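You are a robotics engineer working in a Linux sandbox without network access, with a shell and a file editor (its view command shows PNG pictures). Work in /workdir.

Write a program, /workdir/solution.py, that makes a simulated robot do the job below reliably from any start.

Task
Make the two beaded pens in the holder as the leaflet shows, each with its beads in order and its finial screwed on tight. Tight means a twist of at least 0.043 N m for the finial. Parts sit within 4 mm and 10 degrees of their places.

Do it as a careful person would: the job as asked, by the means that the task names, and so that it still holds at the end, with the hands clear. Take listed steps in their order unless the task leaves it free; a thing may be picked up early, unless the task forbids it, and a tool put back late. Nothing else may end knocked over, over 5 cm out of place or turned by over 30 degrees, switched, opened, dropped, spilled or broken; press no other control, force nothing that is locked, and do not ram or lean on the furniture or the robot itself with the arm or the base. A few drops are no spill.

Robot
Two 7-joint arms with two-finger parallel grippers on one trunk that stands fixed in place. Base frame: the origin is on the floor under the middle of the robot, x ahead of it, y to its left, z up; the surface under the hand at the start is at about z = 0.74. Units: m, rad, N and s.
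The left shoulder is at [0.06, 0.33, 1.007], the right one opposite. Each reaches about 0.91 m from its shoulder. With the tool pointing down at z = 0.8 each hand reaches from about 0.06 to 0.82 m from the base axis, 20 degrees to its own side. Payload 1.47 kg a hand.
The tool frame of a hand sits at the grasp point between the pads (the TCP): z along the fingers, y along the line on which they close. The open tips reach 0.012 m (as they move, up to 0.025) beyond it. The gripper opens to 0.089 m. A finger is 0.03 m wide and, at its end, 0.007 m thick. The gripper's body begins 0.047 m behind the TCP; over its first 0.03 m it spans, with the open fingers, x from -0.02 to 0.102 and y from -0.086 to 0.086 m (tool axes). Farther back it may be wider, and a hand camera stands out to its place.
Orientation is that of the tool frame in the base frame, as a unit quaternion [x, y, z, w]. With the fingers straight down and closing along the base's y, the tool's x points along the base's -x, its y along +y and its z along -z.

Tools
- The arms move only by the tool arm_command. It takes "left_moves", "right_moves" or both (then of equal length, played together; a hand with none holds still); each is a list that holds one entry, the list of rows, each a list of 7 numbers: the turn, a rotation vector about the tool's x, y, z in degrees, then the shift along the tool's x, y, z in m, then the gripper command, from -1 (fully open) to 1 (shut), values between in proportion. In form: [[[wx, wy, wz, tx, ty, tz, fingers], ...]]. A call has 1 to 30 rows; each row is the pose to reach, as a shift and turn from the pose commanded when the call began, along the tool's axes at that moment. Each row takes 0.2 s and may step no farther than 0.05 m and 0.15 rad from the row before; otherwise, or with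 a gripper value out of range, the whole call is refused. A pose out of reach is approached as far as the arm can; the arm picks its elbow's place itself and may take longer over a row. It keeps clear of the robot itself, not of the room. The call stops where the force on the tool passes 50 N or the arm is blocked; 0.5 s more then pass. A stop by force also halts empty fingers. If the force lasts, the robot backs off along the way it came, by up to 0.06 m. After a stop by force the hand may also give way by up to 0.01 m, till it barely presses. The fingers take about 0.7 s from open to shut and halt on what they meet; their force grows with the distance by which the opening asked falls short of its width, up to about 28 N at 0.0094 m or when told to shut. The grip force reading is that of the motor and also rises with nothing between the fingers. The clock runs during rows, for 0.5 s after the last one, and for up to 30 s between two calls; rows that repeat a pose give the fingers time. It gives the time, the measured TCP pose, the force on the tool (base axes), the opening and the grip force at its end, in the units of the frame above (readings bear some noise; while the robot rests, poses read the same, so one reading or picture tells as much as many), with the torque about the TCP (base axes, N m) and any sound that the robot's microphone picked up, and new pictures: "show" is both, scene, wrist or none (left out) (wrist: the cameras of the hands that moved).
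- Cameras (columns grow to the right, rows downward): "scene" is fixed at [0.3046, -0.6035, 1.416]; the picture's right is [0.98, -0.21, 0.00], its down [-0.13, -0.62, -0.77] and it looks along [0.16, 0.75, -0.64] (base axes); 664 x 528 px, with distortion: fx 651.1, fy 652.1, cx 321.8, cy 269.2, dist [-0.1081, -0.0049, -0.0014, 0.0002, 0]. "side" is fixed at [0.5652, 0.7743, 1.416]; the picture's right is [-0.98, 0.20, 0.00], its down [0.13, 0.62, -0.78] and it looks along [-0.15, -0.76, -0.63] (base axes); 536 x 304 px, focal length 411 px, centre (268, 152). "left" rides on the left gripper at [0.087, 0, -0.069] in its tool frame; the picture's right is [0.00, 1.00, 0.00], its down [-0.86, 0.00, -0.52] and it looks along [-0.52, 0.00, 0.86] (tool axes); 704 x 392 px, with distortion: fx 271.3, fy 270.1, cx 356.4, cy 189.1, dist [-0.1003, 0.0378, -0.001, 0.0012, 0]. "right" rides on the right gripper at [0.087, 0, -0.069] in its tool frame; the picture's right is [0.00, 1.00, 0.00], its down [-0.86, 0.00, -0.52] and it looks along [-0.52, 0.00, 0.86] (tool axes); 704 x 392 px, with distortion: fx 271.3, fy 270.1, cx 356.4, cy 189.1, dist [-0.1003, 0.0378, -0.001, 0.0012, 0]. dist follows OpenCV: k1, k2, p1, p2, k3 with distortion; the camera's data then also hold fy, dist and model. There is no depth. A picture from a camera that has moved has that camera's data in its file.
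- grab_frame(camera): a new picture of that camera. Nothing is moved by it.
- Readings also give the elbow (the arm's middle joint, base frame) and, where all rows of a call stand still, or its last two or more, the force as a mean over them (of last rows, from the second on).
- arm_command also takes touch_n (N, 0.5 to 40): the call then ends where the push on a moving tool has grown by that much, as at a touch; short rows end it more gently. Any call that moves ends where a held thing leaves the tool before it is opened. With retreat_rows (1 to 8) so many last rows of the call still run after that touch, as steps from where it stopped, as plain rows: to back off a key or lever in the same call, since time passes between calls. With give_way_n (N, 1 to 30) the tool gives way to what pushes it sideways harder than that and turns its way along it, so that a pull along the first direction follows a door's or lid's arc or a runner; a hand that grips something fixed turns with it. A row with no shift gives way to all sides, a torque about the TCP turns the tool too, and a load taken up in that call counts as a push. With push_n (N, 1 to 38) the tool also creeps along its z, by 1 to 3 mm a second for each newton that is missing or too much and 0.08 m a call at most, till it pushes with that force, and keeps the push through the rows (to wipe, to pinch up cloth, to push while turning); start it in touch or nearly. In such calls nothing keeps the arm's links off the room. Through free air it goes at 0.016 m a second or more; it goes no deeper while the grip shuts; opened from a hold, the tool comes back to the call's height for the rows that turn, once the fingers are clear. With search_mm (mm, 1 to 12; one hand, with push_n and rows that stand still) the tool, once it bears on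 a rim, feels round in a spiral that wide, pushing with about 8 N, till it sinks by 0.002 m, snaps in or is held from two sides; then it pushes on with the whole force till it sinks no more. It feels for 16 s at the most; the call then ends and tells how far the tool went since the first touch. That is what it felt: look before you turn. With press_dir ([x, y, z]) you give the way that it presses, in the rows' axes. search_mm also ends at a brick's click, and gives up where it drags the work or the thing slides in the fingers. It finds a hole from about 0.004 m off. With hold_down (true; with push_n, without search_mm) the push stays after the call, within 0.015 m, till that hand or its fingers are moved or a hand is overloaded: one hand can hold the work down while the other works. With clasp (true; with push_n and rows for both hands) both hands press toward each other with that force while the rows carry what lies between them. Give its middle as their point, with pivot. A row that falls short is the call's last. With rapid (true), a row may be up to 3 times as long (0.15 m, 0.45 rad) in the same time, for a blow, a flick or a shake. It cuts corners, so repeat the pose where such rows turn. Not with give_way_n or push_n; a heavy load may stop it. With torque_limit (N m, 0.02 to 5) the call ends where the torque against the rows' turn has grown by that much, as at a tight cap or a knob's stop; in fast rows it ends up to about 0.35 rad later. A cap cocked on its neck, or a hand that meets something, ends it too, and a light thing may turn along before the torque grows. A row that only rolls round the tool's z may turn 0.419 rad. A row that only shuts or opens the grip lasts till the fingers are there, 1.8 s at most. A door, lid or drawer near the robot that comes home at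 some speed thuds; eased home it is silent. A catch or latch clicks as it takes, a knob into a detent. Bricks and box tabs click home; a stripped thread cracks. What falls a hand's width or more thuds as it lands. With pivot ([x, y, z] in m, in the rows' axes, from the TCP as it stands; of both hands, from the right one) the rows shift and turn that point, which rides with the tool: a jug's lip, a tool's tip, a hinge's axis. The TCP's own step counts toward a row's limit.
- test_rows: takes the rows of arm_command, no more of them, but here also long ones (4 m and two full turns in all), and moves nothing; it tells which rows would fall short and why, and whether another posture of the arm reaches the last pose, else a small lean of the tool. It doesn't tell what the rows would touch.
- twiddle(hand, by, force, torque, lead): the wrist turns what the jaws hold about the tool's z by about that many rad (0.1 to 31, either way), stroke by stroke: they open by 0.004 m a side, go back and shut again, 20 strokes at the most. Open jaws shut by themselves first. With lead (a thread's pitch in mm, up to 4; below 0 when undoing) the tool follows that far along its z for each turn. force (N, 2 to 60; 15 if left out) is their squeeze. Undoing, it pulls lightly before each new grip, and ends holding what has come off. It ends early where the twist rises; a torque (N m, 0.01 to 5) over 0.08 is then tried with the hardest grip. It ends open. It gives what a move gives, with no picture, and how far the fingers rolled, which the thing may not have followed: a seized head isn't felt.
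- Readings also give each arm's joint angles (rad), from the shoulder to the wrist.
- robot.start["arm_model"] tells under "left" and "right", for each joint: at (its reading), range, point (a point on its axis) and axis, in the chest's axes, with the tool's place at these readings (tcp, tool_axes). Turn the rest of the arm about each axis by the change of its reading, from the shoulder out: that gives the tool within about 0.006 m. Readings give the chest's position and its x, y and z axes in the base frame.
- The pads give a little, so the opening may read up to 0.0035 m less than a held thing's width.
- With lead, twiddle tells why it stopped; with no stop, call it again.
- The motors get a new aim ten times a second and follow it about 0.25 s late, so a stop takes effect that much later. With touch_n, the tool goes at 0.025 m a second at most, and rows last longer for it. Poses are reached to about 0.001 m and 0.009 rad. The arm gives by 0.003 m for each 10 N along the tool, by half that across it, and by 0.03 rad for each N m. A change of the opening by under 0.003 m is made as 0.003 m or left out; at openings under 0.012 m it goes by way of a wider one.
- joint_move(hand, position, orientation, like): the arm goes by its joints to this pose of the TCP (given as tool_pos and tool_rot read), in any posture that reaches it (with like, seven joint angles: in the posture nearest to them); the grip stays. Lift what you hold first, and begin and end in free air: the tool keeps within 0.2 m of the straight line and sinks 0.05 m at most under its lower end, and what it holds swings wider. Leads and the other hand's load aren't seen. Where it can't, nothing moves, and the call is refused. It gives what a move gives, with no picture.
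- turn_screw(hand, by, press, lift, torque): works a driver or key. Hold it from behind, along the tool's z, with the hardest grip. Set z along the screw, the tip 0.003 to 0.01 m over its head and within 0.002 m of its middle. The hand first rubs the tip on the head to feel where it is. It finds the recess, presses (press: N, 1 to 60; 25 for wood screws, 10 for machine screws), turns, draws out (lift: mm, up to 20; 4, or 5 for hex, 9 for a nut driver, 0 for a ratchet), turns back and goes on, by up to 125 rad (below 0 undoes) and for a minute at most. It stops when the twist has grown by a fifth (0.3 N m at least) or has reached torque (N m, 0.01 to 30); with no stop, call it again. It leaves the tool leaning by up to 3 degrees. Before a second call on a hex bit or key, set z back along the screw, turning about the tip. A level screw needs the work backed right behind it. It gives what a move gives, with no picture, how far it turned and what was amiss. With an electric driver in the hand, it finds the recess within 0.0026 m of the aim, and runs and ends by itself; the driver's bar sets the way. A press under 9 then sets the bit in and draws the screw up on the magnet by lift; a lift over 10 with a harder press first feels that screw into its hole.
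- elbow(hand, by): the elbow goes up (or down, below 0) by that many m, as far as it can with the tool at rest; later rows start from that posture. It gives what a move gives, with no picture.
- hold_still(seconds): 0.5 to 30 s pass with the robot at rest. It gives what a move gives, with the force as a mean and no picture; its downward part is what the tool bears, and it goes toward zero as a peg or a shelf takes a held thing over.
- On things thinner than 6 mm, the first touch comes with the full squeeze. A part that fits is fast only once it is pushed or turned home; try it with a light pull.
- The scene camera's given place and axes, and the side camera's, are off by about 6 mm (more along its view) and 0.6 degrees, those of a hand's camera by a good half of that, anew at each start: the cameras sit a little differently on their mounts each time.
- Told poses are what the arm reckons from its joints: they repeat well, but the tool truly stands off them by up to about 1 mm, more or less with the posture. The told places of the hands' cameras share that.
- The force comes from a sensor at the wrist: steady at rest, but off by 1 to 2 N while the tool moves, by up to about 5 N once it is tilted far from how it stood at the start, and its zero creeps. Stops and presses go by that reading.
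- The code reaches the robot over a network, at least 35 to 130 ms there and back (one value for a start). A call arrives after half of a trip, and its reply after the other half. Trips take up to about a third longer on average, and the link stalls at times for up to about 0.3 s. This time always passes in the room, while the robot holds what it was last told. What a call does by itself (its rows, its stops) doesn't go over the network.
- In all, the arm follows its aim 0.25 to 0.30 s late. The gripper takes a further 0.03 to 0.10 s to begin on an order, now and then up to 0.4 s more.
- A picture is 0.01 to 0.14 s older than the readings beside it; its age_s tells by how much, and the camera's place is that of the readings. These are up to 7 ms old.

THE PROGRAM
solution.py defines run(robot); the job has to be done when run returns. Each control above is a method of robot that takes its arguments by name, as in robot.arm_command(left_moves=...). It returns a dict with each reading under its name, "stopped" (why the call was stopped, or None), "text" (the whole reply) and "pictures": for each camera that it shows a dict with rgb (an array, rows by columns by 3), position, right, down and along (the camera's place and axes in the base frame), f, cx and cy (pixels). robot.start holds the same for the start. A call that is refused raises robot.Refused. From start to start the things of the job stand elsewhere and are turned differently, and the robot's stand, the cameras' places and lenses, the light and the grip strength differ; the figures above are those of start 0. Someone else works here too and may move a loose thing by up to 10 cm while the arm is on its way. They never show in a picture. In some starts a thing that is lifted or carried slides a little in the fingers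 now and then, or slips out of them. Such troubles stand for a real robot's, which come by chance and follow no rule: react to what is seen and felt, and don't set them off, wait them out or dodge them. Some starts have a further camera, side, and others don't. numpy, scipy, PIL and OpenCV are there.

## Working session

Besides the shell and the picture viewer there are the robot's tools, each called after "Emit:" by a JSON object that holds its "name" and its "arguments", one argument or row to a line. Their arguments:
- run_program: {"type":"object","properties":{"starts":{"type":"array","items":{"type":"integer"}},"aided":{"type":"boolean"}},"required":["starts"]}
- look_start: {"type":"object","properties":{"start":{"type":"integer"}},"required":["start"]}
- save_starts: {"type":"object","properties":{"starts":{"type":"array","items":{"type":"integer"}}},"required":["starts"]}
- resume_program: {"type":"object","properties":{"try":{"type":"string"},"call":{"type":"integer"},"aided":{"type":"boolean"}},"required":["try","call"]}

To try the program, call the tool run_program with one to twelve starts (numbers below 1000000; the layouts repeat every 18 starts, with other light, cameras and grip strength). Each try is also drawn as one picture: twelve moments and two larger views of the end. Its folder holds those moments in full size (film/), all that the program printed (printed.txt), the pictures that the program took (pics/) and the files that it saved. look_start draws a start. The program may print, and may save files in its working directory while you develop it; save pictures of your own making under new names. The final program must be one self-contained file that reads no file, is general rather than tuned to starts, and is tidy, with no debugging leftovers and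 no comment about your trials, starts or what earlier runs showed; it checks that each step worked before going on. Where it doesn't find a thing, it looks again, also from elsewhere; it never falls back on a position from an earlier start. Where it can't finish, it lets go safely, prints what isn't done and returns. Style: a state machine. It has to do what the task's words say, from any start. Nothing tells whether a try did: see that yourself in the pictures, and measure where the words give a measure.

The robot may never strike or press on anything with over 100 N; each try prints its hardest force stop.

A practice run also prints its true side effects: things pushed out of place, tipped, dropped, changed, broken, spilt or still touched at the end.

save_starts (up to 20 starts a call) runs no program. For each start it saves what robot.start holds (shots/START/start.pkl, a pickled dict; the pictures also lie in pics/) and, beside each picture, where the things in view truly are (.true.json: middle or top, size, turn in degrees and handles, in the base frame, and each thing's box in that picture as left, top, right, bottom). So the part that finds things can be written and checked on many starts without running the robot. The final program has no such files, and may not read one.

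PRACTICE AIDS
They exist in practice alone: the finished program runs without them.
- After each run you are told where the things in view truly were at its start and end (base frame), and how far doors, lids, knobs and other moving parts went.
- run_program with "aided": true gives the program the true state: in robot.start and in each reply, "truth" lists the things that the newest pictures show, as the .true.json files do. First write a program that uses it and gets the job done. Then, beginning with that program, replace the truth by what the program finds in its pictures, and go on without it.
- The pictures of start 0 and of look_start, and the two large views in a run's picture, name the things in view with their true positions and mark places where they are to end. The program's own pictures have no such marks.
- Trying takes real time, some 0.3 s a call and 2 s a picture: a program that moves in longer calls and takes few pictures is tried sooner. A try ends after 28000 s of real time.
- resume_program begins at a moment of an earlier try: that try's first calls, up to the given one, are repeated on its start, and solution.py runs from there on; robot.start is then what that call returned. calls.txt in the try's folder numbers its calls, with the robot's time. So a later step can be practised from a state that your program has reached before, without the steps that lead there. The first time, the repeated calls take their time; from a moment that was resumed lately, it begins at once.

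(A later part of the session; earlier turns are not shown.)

```bash
cd /workdir && cat src/d_leaflet.py src/e_parts.py src/f_seeing2.py
```

```text
# ---------------------------------------------------------------- the leaflet, as something to keep clear of

LEAFLET_WIDTH, LEAFLET_HEIGHT = 0.42, 0.297
LEAFLET_SLOPE = np.array([0.453, 0.0, 0.891])


def leaflet_points(leaflet, across, up):
    """Points of the board; its frame lies in the middle of its foot, with x to its back."""
    across, up = np.broadcast_arrays(np.asarray(across, float), np.asarray(up, float))
    return leaflet.apply(across[..., None] * [0, 1, 0] + up[..., None] * LEAFLET_SLOPE)


def hide_leaflet(view, leaflet):
    rows, columns = view.hidden.shape
    board = leaflet @ Pose(np.zeros(3), about_y(math.asin(LEAFLET_SLOPE[0])))
    eye = board.inverse().apply(view.pose.p)
    rays = view.rays(np.stack(np.meshgrid(np.arange(1.5, columns, 4), np.arange(1.5, rows, 4)), -1)) @ board.r
    hit = eye - rays * (eye[0] / np.where(np.abs(rays[..., :1]) > 1e-6, rays[..., :1], 1e-6))
    covered = (eye[0] * rays[..., 0] < 0) & (np.abs(hit[..., 1]) < LEAFLET_WIDTH / 2 + 0.012) & (hit[..., 2] > -0.003)
    covered &= hit[..., 2] < LEAFLET_HEIGHT + 0.012
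    view.hidden = np.maximum(view.hidden, cv2.resize(covered.astype(np.float32), (columns, rows)))


def print_density(view):
    """Where thin dark marks lie close together on a light ground, from 0 to 1."""
    grey = np.log(cv2.GaussianBlur(view.rgb.mean(2), (0, 0), 0.7) + 10)
    ground = cv2.morphologyEx(grey, cv2.MORPH_CLOSE, np.ones((9, 9), np.uint8))
    marks = (ground - grey > 0.1) & (ground > np.median(grey) - 0.3)
    return np.clip(cv2.GaussianBlur(marks.astype(np.float32), (0, 0), 6) / 0.15, 0, 1)


def find_leaflet(views, holder):
    """The board's pose, from where the views agree on print inside a light outline of its size."""
    cell, gap = 0.006, 0.008
    across = np.arange(-0.5, 0.5, cell)
    up = np.concatenate([[-gap, gap], np.linspace(0.02, 0.27, 8), [LEAFLET_HEIGHT - gap, LEAFLET_HEIGHT + gap]])
    half = round(LEAFLET_WIDTH / 2 / cell)
    window = np.ones(2 * half + 1) / (2 * half + 1)
    layers = [np.dstack([np.log(cv2.GaussianBlur(view.rgb[..., 0], (0, 0), 1.5) + 10), print_density(view),
                         np.where(view.hidden > 0, 0, 1).astype(np.float32)]) for view in views]
    best = (-np.inf, None)
    for yaw in np.arange(-24, 25, 2) * DEG:
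        for back in np.arange(0.1, 0.33, cell):
            leaflet = upright_pose(*(holder.p + back * heading(yaw)), yaw)
            grid = leaflet_points(leaflet, across[:, None], up[None, :])
            score = 0
            for view, layer in zip(views, layers):
                light, marks, seen = np.moveaxis(view.sample(view.project(grid), layer), 2, 0)
                light[seen < 0.99] = np.nan
                foot, top = (np.nan_to_num(np.clip(light[:, i] - light[:, j], -0.25, 0.25)) for i, j in ((1, 0), (-2, -1)))
                sides = np.nan_to_num(np.clip(np.roll(light, -2, 0) - np.roll(light, 2, 0), -0.25, 0.25))[:, 2:-2].mean(1)
                printed = ((marks - 0.3) * seen)[:, 2:-2].mean(1)
                score = score + np.convolve(1.5 * foot + top + 0.5 * printed, window, "same")
                score = score + 0.7 * (np.roll(sides, half) - np.roll(sides, -half))
            at = half + int(score[half:-half].argmax())
            if score[at] > best[0]:
                best = (score[at], upright_pose(*leaflet.apply([0, across[at], 0]), yaw))
    return best[1]


# ---------------------------------------------------------------- the parts

SHOULDER_SEATED = 0.028    # a seated barrel's top, over the holder's top
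BARREL_LENGTH, PEN_POINT, COLLAR_TOP, ROD_TOP = 0.062, 0.078, 0.004, 0.069
PEN_PLAY = 0.003           # how far a seated pen's tip can lean


@dataclass
class Shape:
    """A convex body round its hole's axis (z); fingers close along its y, which repeats every period."""
    name: str
    points: np.ndarray
    width: float
    period: float
    tilts: tuple = ()          # of its axis, in degrees, at which it comes to rest after a fall
    seated_yaw: float = 0.0    # against the holder; the leaflet shows the beads with a corner to the front

    @property
    def height(self):
        return float(np.ptp(self.points[:, 2]))

    @property
    def middle(self):
        return (self.points[:, 2].min() + self.height / 2) * UP

    @property
    def radius(self):
        return float(np.linalg.norm(self.points[:, :2], axis=1).max())

    def is_upright(self, pose):
        """A bead may stand either way up."""
        return (pose.r[2, 2] if self is FINIAL else abs(pose.r[2, 2])) > 0.95

    def on_table(self, point, rot):
        return Pose(np.array([point[0], point[1], TABLE - (self.points @ rot[2]).min()]), rot)

    def tipped(self, point, tilt, direction):
        """On the table, on one of its faces, with its axis tilted toward a direction."""
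        return self.on_table(point, about_z(direction) @ about_y(tilt) @ about_z(math.pi / 2))


def turned(profile, count=24, phase=0.0):
    """A body from (radius, height) pairs in millimetres."""
    return MM * np.vstack([ring(radius, z, count, phase) for radius, z in profile])


def mirrored(profile):
    return profile + [(radius, -z) for radius, z in profile]


ROUND = Shape("round", turned(mirrored([(7.8, 0.8), (7.3, 2.8), (6.3, 4.7), (4.9, 6.1), (3.5, 7.0)])),
              0.0153, 0.0, (30, 50, 70, 90))
DISC = Shape("disc", turned(mirrored([(9.3, 2.8), (8.1, 4.0)])), 0.0185, 0.0, (90,))
HEXAGON = Shape("hexagon", turned(mirrored([(9.4, 2.5), (4.8, 7.5)]), 6), 0.0164, 60 * DEG, (55, 90))
CUBE = Shape("cube", turned(mirrored([(9.9, 7.0)]), 4, 45 * DEG), 0.014, 90 * DEG, (45, 90), 45 * DEG)
FINIAL = Shape("finial", turned([(6.6, -7.5), (6.6, 2.5), (5.8, 5.0), (4.0, 6.7), (1.5, 7.5)]), 0.0133, 0.0, (90, 180))
BARREL = Shape("barrel", turned([(7.8, 0.0), (7.8, -62.0), (3.9, -70.0)], 4, 45 * DEG), 0.011, 90 * DEG)


@dataclass(eq=False)
class Part:
    """A bead's or finial's frame lies in its middle, a pen's where the rod leaves the barrel."""
    colour: str
    shape: Shape
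    side: str
    pose: Pose = None
    certainty: float = 0.0     # the best score with which it was seen there
    confirmed: bool = False    # whether it was seen from straight above
    upset: bool = False        # whether it has fallen, and it is not yet known which way up it lies
    mounted: bool = False
    tries: int = 0

    def __str__(self):
        return f"{self.colour} {self.shape.name} ({self.side} pen)"

    def is_tipped(self, pose):
        return self.shape is not BARREL and not self.shape.is_upright(pose)

    def resting(self, pose):
        """The usual pose on the table below a pose."""
        if self.shape is BARREL:
            return self.shape.tipped(pose.p, math.pi / 2, bearing(pose.r[:, 2]))
        return self.shape.on_table(pose.p, about_z(yaw_of(pose)))

    def balls(self, pose):
        if self.shape is not BARREL:
            return balls_at(pose.p, self.shape.radius + 0.0005)
        along = np.arange(-PEN_POINT + 0.003, ROD_TOP, 0.005)
        return balls_at(pose.apply(along[:, None] * UP), np.where(along < COLLAR_TOP, 0.0065, 0.003))


def leaflet_steps():
    """The parts in the order of the leaflet's steps 2 to 8."""
    return [Part("pink", BARREL, "left"), Part("teal", BARREL, "right"),
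            Part("green", CUBE, "right"), Part("red", ROUND, "left"),
            Part("black", DISC, "right"), Part("white", DISC, "left"),
            Part("blue", ROUND, "right"), Part("orange", HEXAGON, "left"),
            Part("teal", DISC, "right"), Part("pink", DISC, "left"),
            Part("purple", HEXAGON, "right"), Part("yellow", CUBE, "left"),
            Part("chrome", FINIAL, "right"), Part("chrome", FINIAL, "left")]


class Bench:
    """What is known of the things on the table."""

    def __init__(self):
        self.parts = leaflet_steps()
        self.holder = None
        self.fixtures = []

    def set_fixtures(self, holder, leaflet):
        self.holder, self.leaflet = holder, leaflet
        board = leaflet @ Pose(np.zeros(3), about_y(math.asin(LEAFLET_SLOPE[0])))
        half = LEAFLET_WIDTH / 2 + 0.015
        self.fixtures = [Block(holder, HOLDER_BOX[0], HOLDER_BOX[-1], 0.004),
                         Block(holder, [-0.011, -0.092, -0.004], [0.011, 0.092, 0.0015], 0.004),
                         Block(holder, [-0.004, -0.086, -0.004], [0.004, 0.086, 0.0045], 0.004),
                         Block(board, [-0.01, -half, 0], [0.1, half, LEAFLET_HEIGHT + 0.015], 0.02)]

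    def pen(self, side):
        return [part for part in self.parts if part.side == side]

    def rise_of(self, part):
        """The height of a mounted part's frame over its hole."""
        pen = self.pen(part.side)
        if part.shape is BARREL:
            return SHOULDER_SEATED
        below = sum(bead.shape.height for bead in pen[1:pen.index(part)])
        return SHOULDER_SEATED + COLLAR_TOP + below + part.shape.height / 2 + 0.001 * (part.shape is FINIAL)

    def seat(self, part, holder=None):
        return (holder or self.holder) @ Pose(HOLES[part.side] + self.rise_of(part) * UP, about_z(part.shape.seated_yaw))

    def loose(self):
        return [part for part in self.parts if not part.mounted]

    def obstacles(self, without=(), seated=()):
        """What is in the way; parts named as seated are counted at their seats ahead of time."""
        lying = [part for part in self.loose() if part.pose is not None and not (part in seated and part.shape is BARREL)]
        standing = [part for part in self.parts if part.mounted or part in seated]
        return Obstacles(self.fixtures, [part.balls(part.pose) for part in lying if part not in without] +
                         [part.balls(self.seat(part)) + [0, 0, 0, PEN_PLAY] for part in standing if part not in without])


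# Least scores of a sighting: where the part was, where it has gone from there, and where that is not known.
STILL_THERE, TURNED_UP, BEYOND_DOUBT = 0.15, 0.28, 0.5
NEAR_EDGE = 0.24           # of the table's usable part


class Eyes:
    """Keeps the bench's knowledge up to date from the hands' pictures."""

    def __init__(self, bench):
        self.bench = bench
        self.mirages = []        # places that seemed to hold a part until they were looked at closely

    def mask(self, view):
        bench = self.bench
        view.hide(bench.holder.apply(HOLDER_BOX), 1)
        hide_leaflet(view, bench.leaflet)
        for part in bench.parts:
            if part.mounted:
                view.hide(bench.seat(part).apply(part.shape.points), 4)
        return view

    def survey(self, views):
        top = TopView([self.mask(view) for view in views], [0.56, -0.02], 0.3, 0.52)
        self.bench.fixtures += top.clutter()
        self.update(views, top, least=0.08)

    def scan(self, view, centre, reach, tolerance=0.0):
        """Looks over the table round a point; gives the loose parts that it shows."""
        return self.update([self.mask(view)], TopView([view], centre, reach, reach), tolerance=tolerance)

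    def update(self, views, top, least=TURNED_UP, tolerance=0.0):
        loose = sorted(self.bench.loose(), key=lambda part: (part.shape is FINIAL, part.shape is not BARREL))
        seen = {}

        def accept(part, sighting):
            seen[part] = sighting
            for view in best_views(views, sighting.pose.p, len(views)):
                view.hide(sighting.pose.apply(part.shape.points), 1)

        for part in loose:
            if part.pose is not None and top.covers(part.pose.apply(part.shape.middle)):
                sighting = examine(views, part, part.pose)
                if sighting and sighting.score >= STILL_THERE and self.is_free(part, sighting.pose, seen):
                    accept(part, sighting)
                elif sighting:
                    part.certainty, part.upset = 0.0, part.upset or part.is_tipped(part.pose)
        for part in sorted((part for part in loose if part not in seen), key=lambda part: part.certainty > 0):
            spots = (pose for pose in top.spots(part) if self.is_free(part, pose, seen) and
                     all(np.linalg.norm(pose.p - mirage) > 0.006 for mirage in self.mirages))
            sightings = filter(None, (examine(views, part, pose) for pose in islice(spots, 5)))
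            best = best_of(sighting for sighting in sightings if self.is_free(part, sighting.pose, seen))
            if best and best.score >= (BEYOND_DOUBT if part.certainty > 0 else least):
                if part.certainty == 0 or np.linalg.norm(best.pose.p - part.pose.p) < 0.13:
                    accept(part, best)
        for part, sighting in seen.items():
            part.certainty = max(part.certainty, sighting.score)
            if part.pose is None or np.linalg.norm(sighting.pose.p - part.pose.p) > tolerance:
                part.pose = sighting.pose
        return set(seen)

    def is_free(self, part, pose, seen):
        """Whether nothing else is at that place; a finial is easily mistaken, so there the parts not seen just now count too."""
        others = {other: other.pose for other in self.bench.loose()
                  if part.shape is FINIAL and other is not part and other.certainty > 0}
        others.update({other: sighting.pose for other, sighting in seen.items()})
        taken = Obstacles(self.bench.fixtures, [other.balls(place) for other, place in others.items()])
        middle = pose.apply(part.shape.middle)
        # Colourless parts are not looked for on the holder's shiny feet.
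        body = balls_at(middle, 0.002) if part.colour in TINTS else balls_at([middle[0], middle[1], TABLE + 0.002], 0.004)
        return middle[0] > NEAR_EDGE and taken.gap_to_balls(body) > 0

    def in_hand(self, view, part, held, holder):
        """The part's pose in the tool's frame, after it may have slid between the fingers."""
        pose = view.tool @ held
        if part.shape is BARREL:
            return view.tool.inverse() @ self.pen_in_hand(view, pose, holder)
        fitted, strength = settle([view], part, pose, [view.tool.r[:, 2]], 0.006, in_hand=True)
        sunk = (fitted.p - pose.p) @ view.tool.r[:, 2] if strength > 0.3 else 0.0
        # A part that sits lower looks like one that sits nearer to the camera, so the shift is shared between the two.
        nearer = (0.2 if part.shape is FINIAL else 0.55) * np.clip(sunk, -0.0035, 0.0025)
        return held.shifted([nearer, 0, sunk - nearer])

    def pen_in_hand(self, view, pose, holder):
        """A held pen's pose, from the edge at which its barrel tapers; beyond a small shift, the pen has swung in the grip."""
        top = view.project(holder.apply(level_grid([0, 0], 0.018, 0.064, 0.004, HOLDER_HEIGHT).reshape(-1, 3)))
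        wood = view.sample(top[view.sees(top)]) + 1
        bluer_than_wood = view.rgb[..., 2] - np.median(wood[:, 2] / wood[:, 1]) * view.rgb[..., 1]
        inward = unit((view.pose.p - pose.p) * [1, 1, 0])
        edge = pose.apply([0, 0, -BARREL_LENGTH]) + inward * BARREL.width / 2
        points = edge + np.linspace(-0.002, 0.002, 5)[:, None] * view.tool.r[:, 1]
        pixels = view.project(points)
        flow = (view.project(points + MM * inward) - pixels) / MM
        offsets, steepness = steepest_fall(view, bluer_than_wood, pixels, unit(flow), 22)
        offset = np.median(offsets / np.linalg.norm(flow, axis=1)) if np.median(steepness) > 2 else 0.0
        shift = np.clip(offset, -0.0015, 0.0015)
        return Pose(pose.p + shift * inward, turn((offset - shift) / BARREL_LENGTH * np.cross(inward, UP)) @ pose.r)

    def on_rod(self, view, part, holder):
        """Fits a bead at its seat: its pose, and the strength of its outline."""
        return settle([view], part, self.bench.seat(part, holder), np.eye(3)[:2], 0.003)

    def rod_top(self, view, part, mouth, holder):
        """A pen leans in its hole; the topmost bead shows which way."""
        pen = self.bench.pen(part.side)
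        below = pen[pen.index(part) - 1]
        if below.shape is BARREL:
            return mouth
        pose, strength = self.on_rod(view, below, holder)
        return np.array([pose.p[0], pose.p[1], mouth[2]]) if strength > 0.25 else mouth

    def pen_follows(self, before, after, part, holder):
        """Whether the beads rose with the hand between two views."""
        beads = self.bench.pen(part.side)[2:-1]
        points = np.linspace(self.bench.seat(beads[0], holder).p, self.bench.seat(beads[-1], holder).p, 40)
        points = points + 0.007 * unit((before.pose.p - points) * [1, 1, 0])
        points = points[:, None] + np.linspace(-0.004, 0.004, 5)[:, None] * before.tool.r[:, 1]
        first = tint_of(np.log(before.sample(before.project(points)) + 8))
        shares = np.linspace(-0.3, 1.3, 17)
        changes = [tint_of(np.log(after.sample(after.project(points + share * (after.pose.p - before.pose.p))) + 8)) - first
                   for share in shares]
        return shares[np.argmin([np.abs(change).mean() for change in changes])] > 0.65

    def is_mounted(self, view, part, holder):
        """A barrel must show up to the height of its seat and no higher; a finial must cover the last bead's top."""
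        ground = view.project(level_grid(holder.p, 0.25, 0.3, 0.02, TABLE).reshape(-1, 3))
        table = np.median(np.log(view.sample(ground[view.sees(ground)]) + 8), 0)
        seat = self.bench.seat(part, holder).p
        near = unit((view.pose.p - seat) * [1, 1, 0])

        def shown(colour, points):
            return likeness(colour, np.log(view.sample(view.project(points)) + 8) - table).mean()

        if part.shape is BARREL:
            below, above = (seat + BARREL.width / 2 * near + np.linspace(*span, 9)[:, None] * UP
                            for span in ((-0.022, -0.006), (0.01, 0.018)))
            return shown(part.colour, below) > 0.5 > shown(part.colour, above)
        if part.shape is FINIAL:
            bead = self.bench.pen(part.side)[-2]
            pose, strength = self.on_rod(view, bead, holder)
            face = pose.p + ring(0.0038, bead.shape.height / 2)
            return strength > 0.2 and shown(bead.colour, face) < 0.5
        pose, strength = self.on_rod(view, part, holder)
        return strength > 0.25 and (Outline(view, part, pose).colouring(ground) or 0) > 0.35
```

```bash
cd /workdir && cat src/f_seeing.py
```

```text
# ---------------------------------------------------------------- seeing the parts

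# Colours as (log red/green, log blue/green), against a neutral grey.
TINTS = {"red": (1.04, -0.06), "pink": (0.66, 0.30), "purple": (0.45, 0.74), "blue": (-0.77, 0.44), "teal": (-1.02, -0.03),
         "green": (-0.68, -0.81), "yellow": (0.17, -1.25), "orange": (0.55, -0.79)}
TABLE_TINT = np.array([-0.12, 0.09])
DOME, DOME_RISE = np.array([0.0062, 0.0062, 0.0046]), 0.0047


def tint_of(logs):
    return np.stack([logs[..., 0] - logs[..., 1], logs[..., 2] - logs[..., 1]], -1)


def likeness(colour, contrast):
    """From 0 to 1: how well a pixel fits a colour, given its log ratios to the table beside it."""
    tint, light = tint_of(contrast) + TABLE_TINT, contrast.mean(-1)
    if colour in TINTS:
        along = unit(TINTS[colour])
        depth, aside = tint @ along, np.abs(tint @ [-along[1], along[0]])
        return np.clip((depth - 0.15) / 0.2, 0, 1) * np.clip((0.4 - aside / np.maximum(depth, 0.01)) / 0.18, 0, 1)
    grey = np.clip((0.42 - np.linalg.norm(tint, axis=-1)) / 0.12, 0, 1)
    warmth = contrast[..., 0] - contrast[..., 2]
    if colour == "chrome":
        wooden = np.clip((1.0 - np.linalg.norm(tint, axis=-1)) / 0.3, 0, 1) * np.clip((0.2 - np.abs(tint.sum(-1))) / 0.08, 0, 1)
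        return np.maximum(grey, wooden) * np.clip((np.maximum(light, 0) + np.maximum(warmth, 0) - 0.03) / 0.13, 0, 1)
    if colour == "black":
        return grey * np.clip((-light - 0.35) / 0.4, 0, 1) * np.clip(1 + warmth / 0.15, 0, 1)
    return grey * np.clip((np.maximum(light, 0) + np.maximum(warmth, 0) - 0.04) / 0.2, 0, 1) * np.clip((light + 0.8) / 0.3, 0, 1)


def sparkle(contrast):
    """From 0 to 1: how far small spots stand out brighter than what is close round them."""
    spots = cv2.morphologyEx(contrast.mean(2), cv2.MORPH_TOPHAT, cv2.getStructuringElement(cv2.MORPH_ELLIPSE, (5, 5)))
    return np.minimum(cv2.GaussianBlur(spots, (0, 0), 1.2) / 0.15, 1)


def slopes_of(view):
    """The picture's slopes to the right and downward, relative to the local brightness."""
    if view.slopes is None:
        smooth = cv2.GaussianBlur(view.rgb, (0, 0), 0.7)
        level = cv2.GaussianBlur(view.rgb.mean(2), (0, 0), 5)[..., None] + 20
        view.slopes = [cv2.Sobel(smooth, cv2.CV_32F, dx, 1 - dx, scale=1 / 8) / level for dx in (1, 0)]
    return view.slopes


def sky_patch(view, pose):
    """The rim of the patch in which a finial mirrors what is above the table; the rest of it vanishes against the table."""
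    normals = unit(view.pose.p - pose.p) + ring(1, 0)
    if FINIAL.is_upright(pose):
        return pose.p + DOME_RISE * UP + DOME * unit(normals * DOME)
    points = pose.apply(FINIAL.points)
    return points[(normals @ points.T).argmax(1)]


class Outline:
    """A part's expected outline in a view; between the fingers it lies in the shade and shows little colour."""

    def __init__(self, view, part, pose, in_hand=False):
        self.view, self.colour, self.tinted = view, part.colour, part.colour in TINTS and not in_hand
        points = sky_patch(view, pose) if part.shape is FINIAL and not in_hand else pose.apply(part.shape.points)
        _, _, self.pixels, self.normals = loop_samples(view, points[silhouette(view, points)], 1.5, 1.0)
        middle = points.mean(0)
        self.middle = view.project(middle)
        self.flow = (view.project(middle + MM * np.eye(3)) - self.middle) / MM

    def edges(self, shifts):
        """For each shift of the part and each point of its outline: how strong the edge is, and whether it is in sight."""
        view = self.view
        pixels = self.pixels + (shifts @ self.flow)[:, None]
        right, down = (view.sample(pixels, slope) for slope in slopes_of(view))
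        across = right * self.normals[:, :1] + down * self.normals[:, 1:]
        along = down * self.normals[:, :1] - right * self.normals[:, 1:]
        if self.tinted:
            a, b = TINTS[self.colour]
            direction = np.exp(0.5 * np.array([a, 0, b]))
            direction = unit(direction - direction.mean())
            strength = -across @ direction - 0.5 * np.abs(along @ direction)
        else:
            weigh = np.array([[0.2, 0.2, 0.2], [0.9, 0, -0.9]]).T
            strength = np.linalg.norm(across @ weigh, axis=-1) - 0.7 * np.linalg.norm(along @ weigh, axis=-1)
        strength = np.maximum(strength - 0.002, 0)
        visible = view.sees(pixels)
        return visible * strength / (strength + 0.025), visible

    def closure(self):
        """The strength of the edges on the weaker half of the outline, which tells a small thing from a corner of a large one."""
        strength, visible = (values[0] for values in self.edges(np.zeros((1, 3))))
        sectors = [part.mean() for part in np.array_split(strength[visible], 8)] if visible.sum() >= 8 else [0.0]
        return float(np.mean(sorted(sectors)[:4]))

    def colouring(self, ground=None):
        """How well the inside has the part's colour, against the ground's pixels; None where either is hidden."""
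        view = self.view
        inner = np.vstack([self.middle + share * (self.pixels - self.middle) for share in (0.5, 0.7)])
        if ground is None:
            scale = np.linalg.norm(self.flow, axis=0).max()
            ground = np.vstack([self.pixels + reach * scale * self.normals for reach in (0.008, 0.014)])
        inner, ground = inner[view.sees(inner)], ground[view.sees(ground)]
        if min(len(inner), len(ground)) < 10:
            return None
        share = likeness(self.colour, np.log(view.sample(inner) + 8) - np.median(np.log(view.sample(ground) + 8), 0)).mean()
        return min(float(share) / (0.6 if self.colour == "chrome" else 1), 1.0)


def settle(views, part, pose, axes, reach, turns=(0.0,), in_hand=False):
    """The pose near the given one whose outline fits best, and the strength of that outline from 0 to 1.

    The part is shifted along the axes, by up to reach, and turned about its middle."""
    middle = part.shape.middle
    step = max(reach / 6, 0.0006)
    turn_step = abs(turns[1] - turns[0]) if len(turns) > 1 else 0.0
    for _ in range(3):
        ticks = np.arange(-round(reach / step), round(reach / step) + 1) * step
        shifts = np.stack(np.meshgrid(*[ticks] * len(axes)), -1).reshape(-1, len(axes)) @ np.asarray(axes, float)
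        best = (-1.0, pose)
        for angle in turns:
            rot = about_z(angle) @ pose.r
            turned_pose = Pose(pose.apply(middle) - rot @ middle, rot)
            strength, seen = sum(np.mean(Outline(view, part, turned_pose, in_hand).edges(shifts), 2) for view in views)
            scores = strength / np.maximum(seen, 0.5)
            if scores.max() > best[0]:
                best = (float(scores.max()), turned_pose.shifted(shifts[scores.argmax()]))
        score, pose = best
        reach, step, turn_step = step, step / 3, turn_step / 3
        turns = turn_step * np.arange(-2, 3) if turn_step else (0.0,)
    return pose, score


def streak(view, start, end):
    """From 0 to 1: how clearly a rod lies between two points; None where that is hidden."""
    aside = unit(np.cross(end - start, view.pose.p - start))
    pixels = view.project(np.linspace(start, end, 32)[:, None] + np.linspace(-0.006, 0.006, 25)[:, None] * aside)
    visible = view.sees(pixels).all(1).reshape(4, 8).all(1)
    if not visible.any():
        return None
    profiles = np.log(view.sample(pixels) + 8).reshape(4, 8, 25, 3).mean(1)[visible]
    before, after = profiles[:, 7:-7] - profiles[:, 1:-13], profiles[:, 7:-7] - profiles[:, 13:-1]
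    ridge = np.where(before * after > 0, np.minimum(np.abs(before), np.abs(after)), 0).mean(2).max(1)
    return float(np.minimum(ridge / 0.1, 1).mean())


class TopView:
    """The table from above as some views show it: each cell's log ratios to the table round it."""
    CELL = 0.002

    def __init__(self, views, centre, half_x, half_y):
        self.grid = level_grid(centre, half_x, half_y, self.CELL, TABLE + 0.009)
        self.layers, self.grounds, self.weights = [], [], []
        for view in views:
            pixels = view.project(self.grid)
            toward = view.pose.p - self.grid
            distance = np.linalg.norm(toward, axis=2)
            steep = toward[..., 2] / distance
            visible = view.sees(pixels) & (steep > 0.5) & (toward @ view.pose.r[:, 2] < -0.4 * distance)
            if visible.sum() < 100:
                continue
            nearest = ndimage.distance_transform_edt(~visible, return_distances=False, return_indices=True)
            colours = view.sample(pixels, cv2.GaussianBlur(view.rgb, (0, 0), 0.7))
            ground = cv2.medianBlur(np.clip(colours[tuple(nearest)], 0, 255).round().astype(np.uint8), 23)
            ground = np.log(ground.astype(np.float32) + 8)
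            self.layers.append(np.log(colours + 8) - ground)
            self.grounds.append(ground[..., 1] - ground[..., 2])
            self.weights.append((visible * (0.25 * steep / distance) ** 2).astype(np.float32))

    def covers(self, point):
        return bool(np.all(point[:2] > self.grid[0, 0, :2]) and np.all(point[:2] < self.grid[-1, -1, :2]))

    def blend(self, maps):
        total = sum((values * weight for values, weight in zip(maps, self.weights)), np.zeros(self.grid.shape[:2]))
        return (total / (sum(self.weights) + 0.08)).astype(np.float32)

    def clutter(self):
        """Low blocks over the large patches that are much yellower than the table, such as paper or wood."""
        yellowness = self.blend(self.grounds)
        count, labels, stats, _ = cv2.connectedComponentsWithStats(np.uint8(yellowness > np.median(yellowness) + 0.36))
        blocks = []
        for label in range(1, count):
            if stats[label, cv2.CC_STAT_AREA] * self.CELL ** 2 > 0.035 ** 2:
                middle, size, angle = cv2.minAreaRect(self.grid[labels == label][:, :2].astype(np.float32))
                half = np.array(size) / 2 + 0.004
                blocks.append(Block(upright_pose(*middle, TABLE, angle * DEG), [*-half, 0], [*half, 0.01], 0.01))
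        return blocks

    def peaks(self, match, apart):
        cells = 2 * round(apart / self.CELL) + 1
        rows, columns = np.nonzero((match == ndimage.maximum_filter(match, cells)) & (match > 0.08))
        return [(rows[i], columns[i]) for i in np.argsort(-match[rows, columns])[:40]]

    def spots(self, part):
        """Poses at which the part may lie, the likeliest first."""
        evidence = self.blend([likeness(part.colour, contrast) for contrast in self.layers])
        if part.shape is FINIAL:
            evidence = 0.3 * evidence + self.blend([sparkle(contrast) for contrast in self.layers])
        offsets = level_grid([0, 0], 0.0401, 0.0401, self.CELL, 0.0)

        def matched(beyond):
            inside, around = beyond < 0, (beyond > 0.003) & (beyond < 0.009)
            return cv2.filter2D(evidence, -1, (inside / inside.sum() - around / around.sum()).astype(np.float32))

        if part.shape is not BARREL:
            radius = 0.005 if part.shape is FINIAL else part.shape.width / 2
            match = matched(np.linalg.norm(offsets, axis=2) - radius)
            drop = np.array([0, 0, part.shape.height / 2 - 0.009])
            return [Pose(self.grid[at] + drop) for at in self.peaks(match, 0.008)]
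        directions = np.arange(24) * 7.5 * DEG
        matches = np.array([matched((np.abs(offsets @ about_z(direction))[..., :2] - [0.033, 0.0055]).max(2))
                            for direction in directions])
        found = [(self.grid[at], directions[matches[(slice(None), *at)].argmax()]) for at in self.peaks(matches.max(0), 0.03)]
        return [BARREL.tipped(middle + 0.033 * heading(direction), math.pi / 2, direction) for middle, direction in found]


@dataclass
class Sighting:
    pose: Pose
    outline: float
    colour: float
    mark: float       # a bead's hole, a pen's rod or a finial's glint

    @property
    def score(self):
        return self.outline * self.colour * (0.5 + 0.5 * self.mark)


def hole_darkness(view, part, pose):
    """How much darker the hole's mouth is than the face round it, from 0 to 1; None where it is hidden or turned away."""
    facing = unit(view.pose.p - pose.p) @ pose.r[:, 2]
    end = -1 if facing < 0 or part.shape is FINIAL else 1
    top = part.shape.height / 2
    mouth, face = (view.project(pose.apply(ring(radius, end * z, 12))) for radius, z in ((0.0008, top - 0.001), (0.0046, top)))
    if end * facing < 0.45 or not view.sees(np.vstack([mouth, face])).all():
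        return None
    inside, around = (np.log(view.sample(pixels).max(1) + 8) for pixels in (mouth, face))
    return float(np.clip((np.percentile(around, 30) - inside.mean()) / 0.3, 0, 1))


def stripes(view, pose):
    """From 0 to 1: how nearly the reflections on a lying finial run along its axis; None where it is hidden."""
    side = unit(np.cross(pose.r[:, 2], view.pose.p - pose.p))
    angles = np.linspace(-1, 1, 15)[:, None]
    girth = FINIAL.radius * (np.cos(angles) * np.cross(side, pose.r[:, 2]) + np.sin(angles) * side)
    pixels = view.project(pose.apply(np.linspace(-0.006, 0.002, 8)[:, None] * UP)[:, None] + girth)
    if not view.sees(pixels).all():
        return None
    logs = np.log(view.sample(pixels) + 8)
    return float(np.clip(2 * logs.mean(0).var(0).sum() / (logs.var((0, 1)).sum() + 0.001) - 1, 0, 1))


def glint(view, pose):
    """From 0 to 1: how clearly a finial's dome shows a highlight; None where it is hidden."""
    rim = view.project(sky_patch(view, pose))
    middle = rim.mean(0)
    inner, outer = (middle + np.array(shares)[:, None, None] * (rim - middle) for shares in ((0.2, 0.45, 0.7, 0.9), (1.6,)))
    if not view.sees(inner).all():
        return None
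    inside, around = (np.log(view.sample(pixels).mean(-1) + 8) for pixels in (inner, outer))
    return float(np.clip((inside.max() - max(np.percentile(inside, 40), np.percentile(around, 75)) - 0.05) / 0.25, 0, 1))


def best_views(views, point, count):
    """The views that show a point nearest and most nearly from above."""
    def worth(view):
        toward = view.pose.p - point
        if toward @ view.pose.r[:, 2] > -0.4 * np.linalg.norm(toward):
            return 0
        return view.sees(view.project(point + ring(0.008, 0, 8))).mean() ** 2 * toward[2] ** 2 / np.linalg.norm(toward) ** 3
    return [view for view in sorted(views, key=worth, reverse=True)[:count] if worth(view) > 0.3]


def mean_of(values, otherwise):
    values = [value for value in values if value is not None]
    return float(np.mean(values)) if values else otherwise


def mark_of(view, part, pose):
    if part.shape is BARREL:
        return streak(view, pose.apply([0, 0, 0.014]), pose.apply([0, 0, 0.062]))
    if part.shape is FINIAL and pose.r[2, 2] > -0.5:
        return glint(view, pose) if FINIAL.is_upright(pose) else stripes(view, pose)
    return hole_darkness(view, part, pose)


def sight(views, part, pose, turns=(0.0,)):
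    """Fits a part that lies near a pose; None where no view shows it."""
    pose, _ = settle(views, part, pose, np.eye(3)[:2], 0.0036, turns)
    outlines = [Outline(view, part, pose) for view in views]
    colour = mean_of([outline.colouring() for outline in outlines], None)
    if colour is None:
        return None
    return Sighting(pose, mean_of([outline.closure() for outline in outlines], 0), colour,
                    mean_of([mark_of(view, part, pose) for view in views], 0.4))


def best_of(sightings):
    return max(filter(None, sightings), key=lambda sighting: sighting.score, default=None)


def examine(views, part, pose):
    """The best sighting near a pose; a pen is tried both ways round, and a part that has fallen every way up."""
    shape = part.shape
    views = best_views(views, pose.apply(shape.middle), 6 if part.upset else 3)
    if not views:
        return None
    if shape is BARREL:
        turns = np.arange(-2, 3) * 3 * DEG
        first = sight(views, part, pose, turns)
        if first is None:
            return None
        reversed_pose = Pose(first.pose.apply([0, 0, -0.067]), about_z(math.pi) @ first.pose.r)
        return best_of([first, sight(views, part, reversed_pose, turns)])
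    if part.is_tipped(pose) and not part.upset:
        return sight(views, part, pose)
    upright = sight(views, part, part.resting(pose), np.arange(0, shape.period - 0.01, 10 * DEG) if shape.period else (0.0,))
    if not (part.upset and upright):
        return upright
    best = best_of([upright] + [sight(views, part, shape.tipped(upright.pose.p, tilt * DEG, direction * DEG))
                                for tilt in shape.tilts for direction in (range(0, 360, 15) if tilt < 180 else [0])])
    return best_of(sight(views, part, Pose(best.pose.p, about_z(angle * DEG) @ best.pose.r)) for angle in (0, -5, 5))
```

```bash
cd /workdir && cat src/g_grasps.py; cat t60.py; cat ed.py; cat x_common.py x7.py; ls shots | head -100 | tr '\n' ' '
```

```text
# ---------------------------------------------------------------- choosing grasps, places and viewpoints

HALF_FINGER = 0.015
HOVER = 0.018              # a held part stops this far over the rod or the hole, to be looked at
PEN_ENTRY = 0.040          # a pen is let go with its point this deep in the hole
PEN_CAUGHT = 0.025         # from this depth on it slides home by its own weight
STEEPEST_PITCH = 64 * DEG  # with the fingertips still the lowest point of the hand
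LOOKING_OPENING = 0.032


@dataclass
class Pinch:
    stance: Stance
    width: float
    cost: float = 0.0
    swing: float = 0.0         # the pitch to add before the part is put down


@dataclass
class Grasp:
    arm: Arm
    stance: Stance
    opening: float
    approach: float = 0.045    # the part is approached, and left, along the fingers over this length
    pinch: Pinch = None

    @property
    def above(self):
        return self.stance.shifted(-self.approach * self.stance.pose.r[:, 2])

    def gap(self, obstacles):
        return min(obstacles.gap_to_hand(self.stance.toward(self.above, share).pose, self.opening) for share in (0, 0.5, 1))


def low_stance(point, yaw, pitch, inset, height):
    """The stance with the fingertips' lower corner at a height over the table, and the point inset from that corner."""
    sign = 1 if pitch <= 0 else -1
    corner = np.array([point[0], point[1], TABLE + height]) - sign * inset * heading(yaw)
    return Stance.placing([sign * HALF_FINGER, 0, TIP], corner, yaw, pitch)


def pen_pinches(pose, to_mount):
    away = bearing(-pose.r[:, 2])
    if to_mount:
        return [Pinch(low_stance(pose.apply([0, 0, -0.007]), away, pitch * DEG, 0, 0.0015), BARREL.width, cost)
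                for pitch, cost in ((-30, 0), (-36, 0.8), (-24, 2.5))]
    return [Pinch(low_stance(pose.apply([0, 0, z]), away + flip, pitch * DEG, 0.006 if pitch else HALF_FINGER, height),
                  BARREL.width, abs(pitch) / 15 + 30 * abs(z + 0.02) + 400 * height)
            for z in (-0.003, -0.015, -0.03, -0.045, -0.058) for flip in (0, math.pi)
            for pitch, height in ((0, 0.0015), (0, 0.0065), (25, 0.0015), (-25, 0.0015))]


def righting_pinches(shape, pose):
    """A tipped part is held in that corner of the pads which stays low while the hand pitches to set it up."""
    axis, pitch = pose.r[:, 2], -3 * DEG
    tilt = math.acos(np.clip(axis[2], -1, 1))
    if axis[2] < -0.9:
        yaws = np.arange(12) * 30 * DEG
    else:
        yaws = [bearing(-axis)] + [bearing(axis)] * int(shape is not FINIAL and axis[2] < 0.1)
    return [Pinch(low_stance(pose.p, yaw, pitch, 2 * HALF_FINGER - 0.005, 0.0015),
                  width=float(np.ptp(pose.apply(shape.points) @ heading(yaw + math.pi / 2))),
                  cost=-10, swing=min(tilt, STEEPEST_PITCH - pitch)) for yaw in yaws]


def pinches(part, pose, to_mount, square):
    """The ways to take a part; to be mounted it is held so that the hand can bring it there."""
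    shape = part.shape
    if shape is BARREL:
        return pen_pinches(pose, to_mount)
    any_yaw = list(square + np.arange(24) * 15 * DEG)
    yaws = list(yaw_of(pose) + np.arange(0, 2 * math.pi - 0.01, shape.period)) if shape.period else any_yaw
    if to_mount:
        height = 0.004 if shape is FINIAL else 0.0015
        stances = [] if part.is_tipped(pose) else [low_stance(pose.p, yaw, 0, HALF_FINGER, height) for yaw in yaws]
        return [Pinch(stance, shape.width) for stance in stances]
    turns, righting = [(yaw, shape.width, 0) for yaw in yaws], []
    if part.is_tipped(pose):
        square_to_axis = bearing(pose.r[:, 2]) + np.arange(0, 360, 180 if shape is DISC else 90) * DEG
        turns = [(yaw, 2 * shape.radius, 0) for yaw in square_to_axis]
        righting = righting_pinches(shape, pose)
    elif shape.period:
        turns += [(yaw, 2 * shape.radius, 2 + 16 * (wrap(yaw - yaw_of(pose), shape.period) / shape.period) ** 2)
                  for yaw in any_yaw]
    cover, heights = (0.0018, (0.0015, 0.0035, 0.0043)) if shape is DISC else (0.0035, (0.0015, 0.005, 0.0065))
    choices = [(0, HALF_FINGER + shift, height, 100 * abs(shift) + 400 * height)
               for shift in (0, 0.005, -0.005, 0.009, -0.009, 0.0115, -0.0115) for height in heights]
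    choices += [(pitch * DEG, cover / math.tan(abs(pitch) * DEG), 0.0015, 0.6 + (pitch / 18) ** 2)
                for pitch in (15, -15, 28, -28, 42, -42)]
    return righting + [Pinch(low_stance(pose.p, yaw, pitch, inset, height), width, cost + askew)
                       for yaw, width, askew in turns for pitch, inset, height, cost in choices]


def gripped(held):
    """Closing fingers centre a part between them and square it to their faces."""
    across, axis = np.array([0, 1.0, 0]), unit(held.r[:, 2] * [1, 0, 1])
    return Pose(held.p * [1, 0, 1], np.stack([np.cross(across, axis), across, axis], 1))


def upright_pitch(held):
    """The hand's pitch that sets a held part's axis upright."""
    return math.atan2(held.r[0, 2], -held.r[2, 2])


def entering_end(part):
    return np.array([0, 0, -PEN_POINT if part.shape is BARREL else -part.shape.height / 2])


def viewing(target, yaw, pitch, distance, aside=(0, -0.12)):
    """The stance that has the target at this distance from the hand's camera, aside from its axis by these slopes."""
    return Stance.placing(CAMERA.apply(distance * unit([*aside, 1])), target, yaw, pitch)


class Planner:
    def __init__(self, bench, arms):
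        self.bench, self.arms = bench, arms
        self.fumbled = []        # stances in which a grasp has failed

    def mouth(self, part, arm):
        """Where a part first meets what takes it: the hole's rim or the rod's top."""
        rise = 0 if part.shape is BARREL else SHOULDER_SEATED + ROD_TOP
        return arm.holder.apply(HOLES[part.side] + rise * UP)

    def depth(self, part):
        """How far beyond its mouth a part is carried."""
        if part.shape is BARREL:
            return PEN_ENTRY
        return SHOULDER_SEATED + ROD_TOP - self.bench.rise_of(part) + part.shape.height / 2 - 0.0015

    def delivery(self, part, arm, held):
        """The stance from which the arm can mount a part that it holds this way, or None."""
        around = self.bench.obstacles(without=self.bench.pen(part.side))
        pitch, square = upright_pitch(held), yaw_of(arm.holder)
        over = self.mouth(part, arm) + HOVER * UP
        stances = [Stance.placing(held.apply(entering_end(part)), over, square + part.shape.seated_yaw + yaw, pitch)
                   for yaw in np.arange(0, 2 * math.pi - 0.01, part.shape.period or 30 * DEG)]

        def strain(stance):
            cramped = max(0.27 - stance.pose.apply([0, 0, -0.31])[0], 0)
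            return abs(arm.roll(stance)) + 1.5 * abs(math.sin(stance.yaw - square)) + 40 * cramped

        for stance in sorted(stances, key=strain):
            end = stance.shifted(-(HOVER + self.depth(part)) * UP)
            joints = arm.posture(stance)
            if joints is None or around.gap_to_hand(end.pose, part.shape.width + 0.014) < 0.002:
                continue
            if arm.trace([stance, end], joints, around, Bulk(part.shape.width)) is not None:
                if arm.way_down(stance, self.bench.obstacles(without=[part]), Bulk(part.shape.width, part.balls(held))):
                    return stance
        return None

    def grasps(self, part, pose, obstacles, to_mount, favoured=None):
        """The grasps that can be made, the best first."""
        found = []
        approach = 0.07 if obstacles.gap_to_balls(part.balls(pose.shifted(0.04 * UP))) < 0.008 else 0.045
        for pinch in pinches(part, pose, to_mount, yaw_of(self.bench.holder)):
            stance = pinch.stance
            if any(np.linalg.norm(stance.p - old.p) < 0.006 and abs(wrap(stance.yaw - old.yaw)) < 0.4
                   and abs(stance.pitch - old.pitch) < 0.08 for old in self.fumbled[-4:]):
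                continue
            for slack in (0.014, 0.008):
                opening = pinch.width + slack
                gap = Grasp(None, stance, opening, approach).gap(obstacles)
                if gap >= 0.004:
                    break
            if gap < (0.003 if to_mount else 0.0012):
                continue
            cost = pinch.cost + 300 * max(0.012 - gap, 0) + 200 * (0.014 - slack)
            for arm in self.arms:
                stretch = np.linalg.norm(stance.pose.apply([0, 0, -0.25]) - arm.kinematics.shoulder)
                strain = 0.4 * abs(arm.roll(stance)) + 15 * max(stretch - 0.6, 0) + 0.8 * (arm is not favoured)
                found.append((cost + strain, Grasp(arm, stance, opening, approach, pinch)))
        deliverable = {}
        for _, grasp in sorted(found, key=lambda choice: choice[0]):
            arm = grasp.arm
            if deliverable.get((arm, grasp.stance.pitch)) is False:
                continue
            joints = arm.posture(grasp.above)
            if joints is None or arm.posture(grasp.stance) is None:
                continue
            if arm.trace([grasp.above, grasp.stance], joints, Obstacles(), Bulk(grasp.opening)) is None:
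                continue
            held = grasp.stance.pose.inverse() @ pose
            if to_mount and not deliverable.setdefault((arm, grasp.stance.pitch), self.delivery(part, arm, held) is not None):
                continue
            if arm.way_down(grasp.above, obstacles, Bulk(grasp.opening, part.balls(held))):
                yield grasp

    def can_mount(self, part, pose):
        """Whether a part at this pose can be taken and mounted when its turn comes."""
        parts = self.bench.parts
        obstacles = self.bench.obstacles(without=[part], seated=parts[:parts.index(part)] if part.shape is BARREL else parts)
        return next(self.grasps(part, pose, obstacles, True), None) is not None

    def hemmed_in(self, part):
        """Whether a part lies so near the holder that it has to be moved before it can be mounted."""
        if part.certainty == 0 or np.linalg.norm(part.pose.p - self.bench.holder.p) > 0.15:
            return False
        return not self.can_mount(part, part.pose)

    def way_to_take(self, part, to_mount, favoured):
        """A grasp, and where to put the part down first if it cannot be mounted from where it lies."""
        obstacles = self.bench.obstacles(without=[part])
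        if to_mount:
            for grasp in self.grasps(part, part.pose, obstacles, True, favoured):
                return grasp, None
        for grasp in islice(self.grasps(part, part.pose, obstacles, False, favoured), 6):
            there = self.place_aside(part, grasp)
            if there:
                return grasp, there
        self.fumbled.clear()
        raise Trouble("there is no way to take it")

    def place_aside(self, part, grasp):
        """How to put a part down where it can then be taken to be mounted, or None."""
        arm, held = grasp.arm, grasp.stance.pose.inverse() @ part.pose
        now, later = self.bench.obstacles(without=[part]), self.bench.obstacles(without=[part], seated=self.bench.parts)
        spots = level_grid([0.5, -0.03], 0.16, 0.33, 0.03, part.pose.p[2]).reshape(-1, 3)
        room = 0.022 if part.shape is BARREL else 0.035
        for spot in sorted(spots, key=lambda spot: np.linalg.norm(spot - part.pose.p)):
            if np.linalg.norm((spot - self.bench.holder.p) * [1, 0.75, 0]) < 0.11:
                continue
            relaxed = bearing(arm.kinematics.shoulder - spot)
            for yaw in (grasp.stance.yaw, relaxed, relaxed + 1, relaxed - 1, relaxed + 2, relaxed - 2):
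                stance = Stance.placing(held.p, spot, yaw, grasp.stance.pitch + grasp.pinch.swing)
                underside = (stance.pose @ held).apply(part.shape.points)[:, 2].min()
                lowest = min(lowest_of_hand(stance.pose, grasp.opening) - 0.001, underside)
                there = Grasp(arm, stance.shifted((TABLE - lowest) * UP), grasp.opening)
                pose = part.resting(there.stance.pose @ held)
                if min(now.gap_to_balls(part.balls(pose)), later.gap_to_balls(part.balls(pose))) < room or there.gap(now) < 0.01:
                    continue
                if arm.posture(there.stance) is None or not arm.way_down(there.above, now, Bulk(grasp.opening, part.balls(held))):
                    continue
                if self.can_mount(part, pose):
                    return there
                if part.shape is not BARREL:
                    break
        return None

    def viewpoints(self, target, distance, favoured, pitches=(31, 15, 45, 0), turned_by=0.0, arms=None):
        """(arm, stance) from which a hand's camera sees the target, the handiest first."""
        obstacles = self.bench.obstacles()
        choices = []
        for arm in arms or self.arms:
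            offset = target - arm.kinematics.shoulder
            for roll in np.arange(-120, 121, 30) * DEG:
                for rank, pitch in enumerate(pitches):
                    for farther in (0, 0.05, 0.11):
                        stance = viewing(target, bearing(offset) + math.pi + roll, pitch * DEG, distance + farther)
                        cost = (0.5 * abs(roll - turned_by) + 0.7 * rank + 15 * farther + 1.0 * (arm is not favoured)
                                + 12 * max(np.linalg.norm(offset[:2]) - 0.62, 0))
                        choices.append((cost, arm, stance))
        for _, arm, stance in sorted(choices, key=lambda choice: choice[0]):
            eye = (stance.pose @ CAMERA).p
            if obstacles.gap_to_hand(stance.pose, LOOKING_OPENING) < 0.015 or obstacles.hide_from(eye, target, 0.006):
                continue
            if arm.way_down(stance, obstacles, Bulk(LOOKING_OPENING)):
                yield arm, stance
from dev import *
for n in map(int,sys.argv[1:]):
    st=start(n); views=[View(st['pictures']['scene'])]+[with_hand(View(st['pictures'][a]),st[a+'_grip_width']) for a in('left','right')]
    h,a=find_holder(views); print(n,mm(h.p),round(yaw_of(h)/DEG),round(a,2))
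    sheet([v.rgb for v in views]+[np.dstack([woodiness(v)*255]*3) for v in views],3)
def sub(f,a,b):
    f='src/'+f; s=open(f).read(); assert s.count(a)==1,(f,a,s.count(a)); open(f,'w').write(s.replace(a,b))
def between(f,a,b,new):
    """replace from marker a up to (not including) marker b"""
    f='src/'+f; s=open(f).read(); assert s.count(a)==1,(f,a,s.count(a)); i=s.index(a); j=s.index(b,i+1) if b else len(s); open(f,'w').write(s[:i]+new+s[j:])


import pickle
LOG=[]
def keep(view,tag,**k):
    LOG.append(dict(tag=tag,rgb=view.rgb.astype(np.uint8),told=(view.told.p,view.told.r),pose=(view.pose.p,view.pose.r),focal=view.focal,centre=view.centre,dist=view.dist,hidden=view.hidden>0,**k))
    return view
def dump(): pickle.dump(LOG,open('log.pkl','wb'))
class Spy:
    """wraps the robot, keeps the truth"""
    def __init__(s,r):
        s._r=r; s.start=r.start; s.Refused=r.Refused; s.truth={}; s.clock=0; s.calls=0; s.note(r.start)
    def note(s,rep):
        s.clock=rep.get('clock',s.clock)
        if rep.get('truth'):
            s.latest=rep['truth']
            for t in rep['truth']:
                if t['name']!='finial': s.truth[t['name']]=t
    def __getattr__(s,n):
        def f(**k):
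            if n=='joint_move': print('   [joint_move]',np.round(k['like'],2))
            rep=getattr(s._r,n)(**k); s.calls+=1; s.note(rep); s.last=rep
            if rep.get('stopped') and 'as was asked' not in rep['stopped'] and 'asked for' not in rep['stopped']: print('   [%s stopped: %s]'%(n,rep['stopped'][:150]))
            return rep
        return f
def mm(v): return np.round(np.asarray(v)*1000,1)
def true_pose(t):
    c=np.array(t['centre'],float); n=t['name']
    if 'pen' in n:
        if t['tilt']<20: return Pose(c+UP*0.0045,about_z(t['yaw']*DEG))
        d=(t['yaw']+180)*DEG; p=c+heading(d)*0.0045
        return BARREL.tipped(p,math.pi/2,d)
    yaw=t['yaw']+(45 if 'cube' in n else 90 if 'hexagon' in n else 0)
    H={'cube':14,'round':14,'disc':8,'hexagon':15}.get(n.split()[1] if ' ' in n else '',15)*MM
    if abs(c[2]-TABLE-H/2)<0.001: c[2]=TABLE+H/2
    return Pose(c,about_z(yaw*DEG))
def true_name(p):
    return 'finial' if p.shape is FINIAL else f'{p.colour} pen barrel' if p.shape is BARREL else f'{p.colour} {p.shape.name} bead'
def set_truth(bench,T):
    fins=sorted([t for t in T if t['name']=='finial'],key=lambda t:t['centre'][1])
    for p in bench.parts:
        p.pose=true_pose(fins.pop(0) if p.shape is FINIAL else [t for t in T if t['name']==true_name(p)][0])


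# ---- dev wrapper
_look=Arm.look
def look(s):
    v=_look(s)
    keep(v,STATE[0],arm=s.name,part=JOB.part and JOB.bench.parts.index(JOB.part),truth=getattr(ROBOT,'latest',None),opening=s.opening,tool=(s.pose.p,s.pose.r),clock=ROBOT.clock,
         held=JOB.held and (JOB.held.p.copy(),JOB.held.r),holder=s.holder and (s.holder.p,s.holder.r),mounted=[p.mounted for p in JOB.bench.parts],
         poses=[p.pose and (p.pose.p,p.pose.r) for p in JOB.bench.parts],cert=[p.certainty for p in JOB.bench.parts],mount=s.mount,leaflet=(JOB.bench.leaflet.p,JOB.bench.leaflet.r) if JOB.bench.holder else None)
    LOG[-1]['rgb']=cv2.imencode('.png',LOG[-1]['rgb'])[1]; LOG[-1]['hidden']=np.packbits(LOG[-1]['hidden'])
    return v
Arm.look=look
STATE=['']
def _wrap(name):
    f=getattr(Job,name)
    def g(s):
        STATE[0]=name; print('#',name,s.part,s.arm.name,round(ROBOT.clock),'pic',len(LOG),'call',ROBOT.calls); return f(s)
    setattr(Job,name,g)
for _s in State:
    if _s is not State.DONE: _wrap(_s.name.lower())
_update=Eyes.update
def update(s,views,top,**k):
    old={p:(p.pose,p.certainty) for p in s.bench.parts}; seen=_update(s,views,top,**k)
    for p,(q,c) in old.items():
        if q is None:
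            if p.certainty<0.35: print('weak',p,round(p.certainty,2))
        elif np.linalg.norm(p.pose.p-q.p)>0.004: print('moved',p,mm(p.pose.p-q.p).round()[:2],round(p.certainty,2),STATE[0])
        elif c>0 and p.certainty==0: print('gone',p,STATE[0])
    return seen
Eyes.update=update
_inhand=Eyes.in_hand
def in_hand(s,v,p,h,H):
    n=_inhand(s,v,p,h,H); e=entering_end(p)
    if np.linalg.norm(n.apply(e)-h.apply(e))>0.002: print('slid',p,mm(n.apply(e)-h.apply(e)))
    return n
Eyes.in_hand=in_hand
_missed=Job.missed
def missed(s,c):
    print('miss',s.misses,s.part,c[7:]); return _missed(s,c)
Job.missed=missed
_twist=Job.twist
def twist(s,a,t):
    r=_twist(s,a,t); print('#  twist',round(s.rolled,1),r,s.arm.stopped,mm(s.arm.opening),s.arm.reply[s.arm.name+'_wrist_torque']); return r
Job.twist=twist
def short(l):
    for a,b in ((' (right pen)','R'),(' (left pen)','L'),('chrome ',''),('moved','mv'),('   ',''),('  ',' ')): l=l.replace(a,b)
    return l
def run(robot):
    global ROBOT,JOB
    ROBOT=Spy(robot)
    JOB=Job(ROBOT)
    import io,contextlib,traceback
    o=io.StringIO()
    try:
        with contextlib.redirect_stdout(o):
            try: (main if 'main' in globals() else Job.run)(JOB)
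            except Exception: print(traceback.format_exc()[-700:])
    finally:
        dump(); open('out.txt','w').write(o.getvalue())
        print('|'.join(short(l)[:100] for l in o.getvalue().split('\n') if l and not l.startswith(('#','   [joint')))[:2500])
_move=Arm.move
def move(s,*a,**k):
    r=_move(s,*a,**k)
    if STATE[0] in('thread','start_finial','insert') and JOB.target is not None: print('#  move',mm(s.pose.p-JOB.target.p),np.round(s.force@about_z(JOB.target.yaw),1),np.round(s.reply[s.name+'_wrist_torque']@about_z(JOB.target.yaw),2),r,round(JOB.planner.depth(JOB.part)*1e3,1))
    return r
Arm.move=move
0 1 10 107 109 11 111 115 117 12 13 14 15 16 17 2 27 3 35 4 40 41 42 43 44 45 46 47 48 49 5 50 51 52 53 54 55 56 57 6 7 8 9 
```

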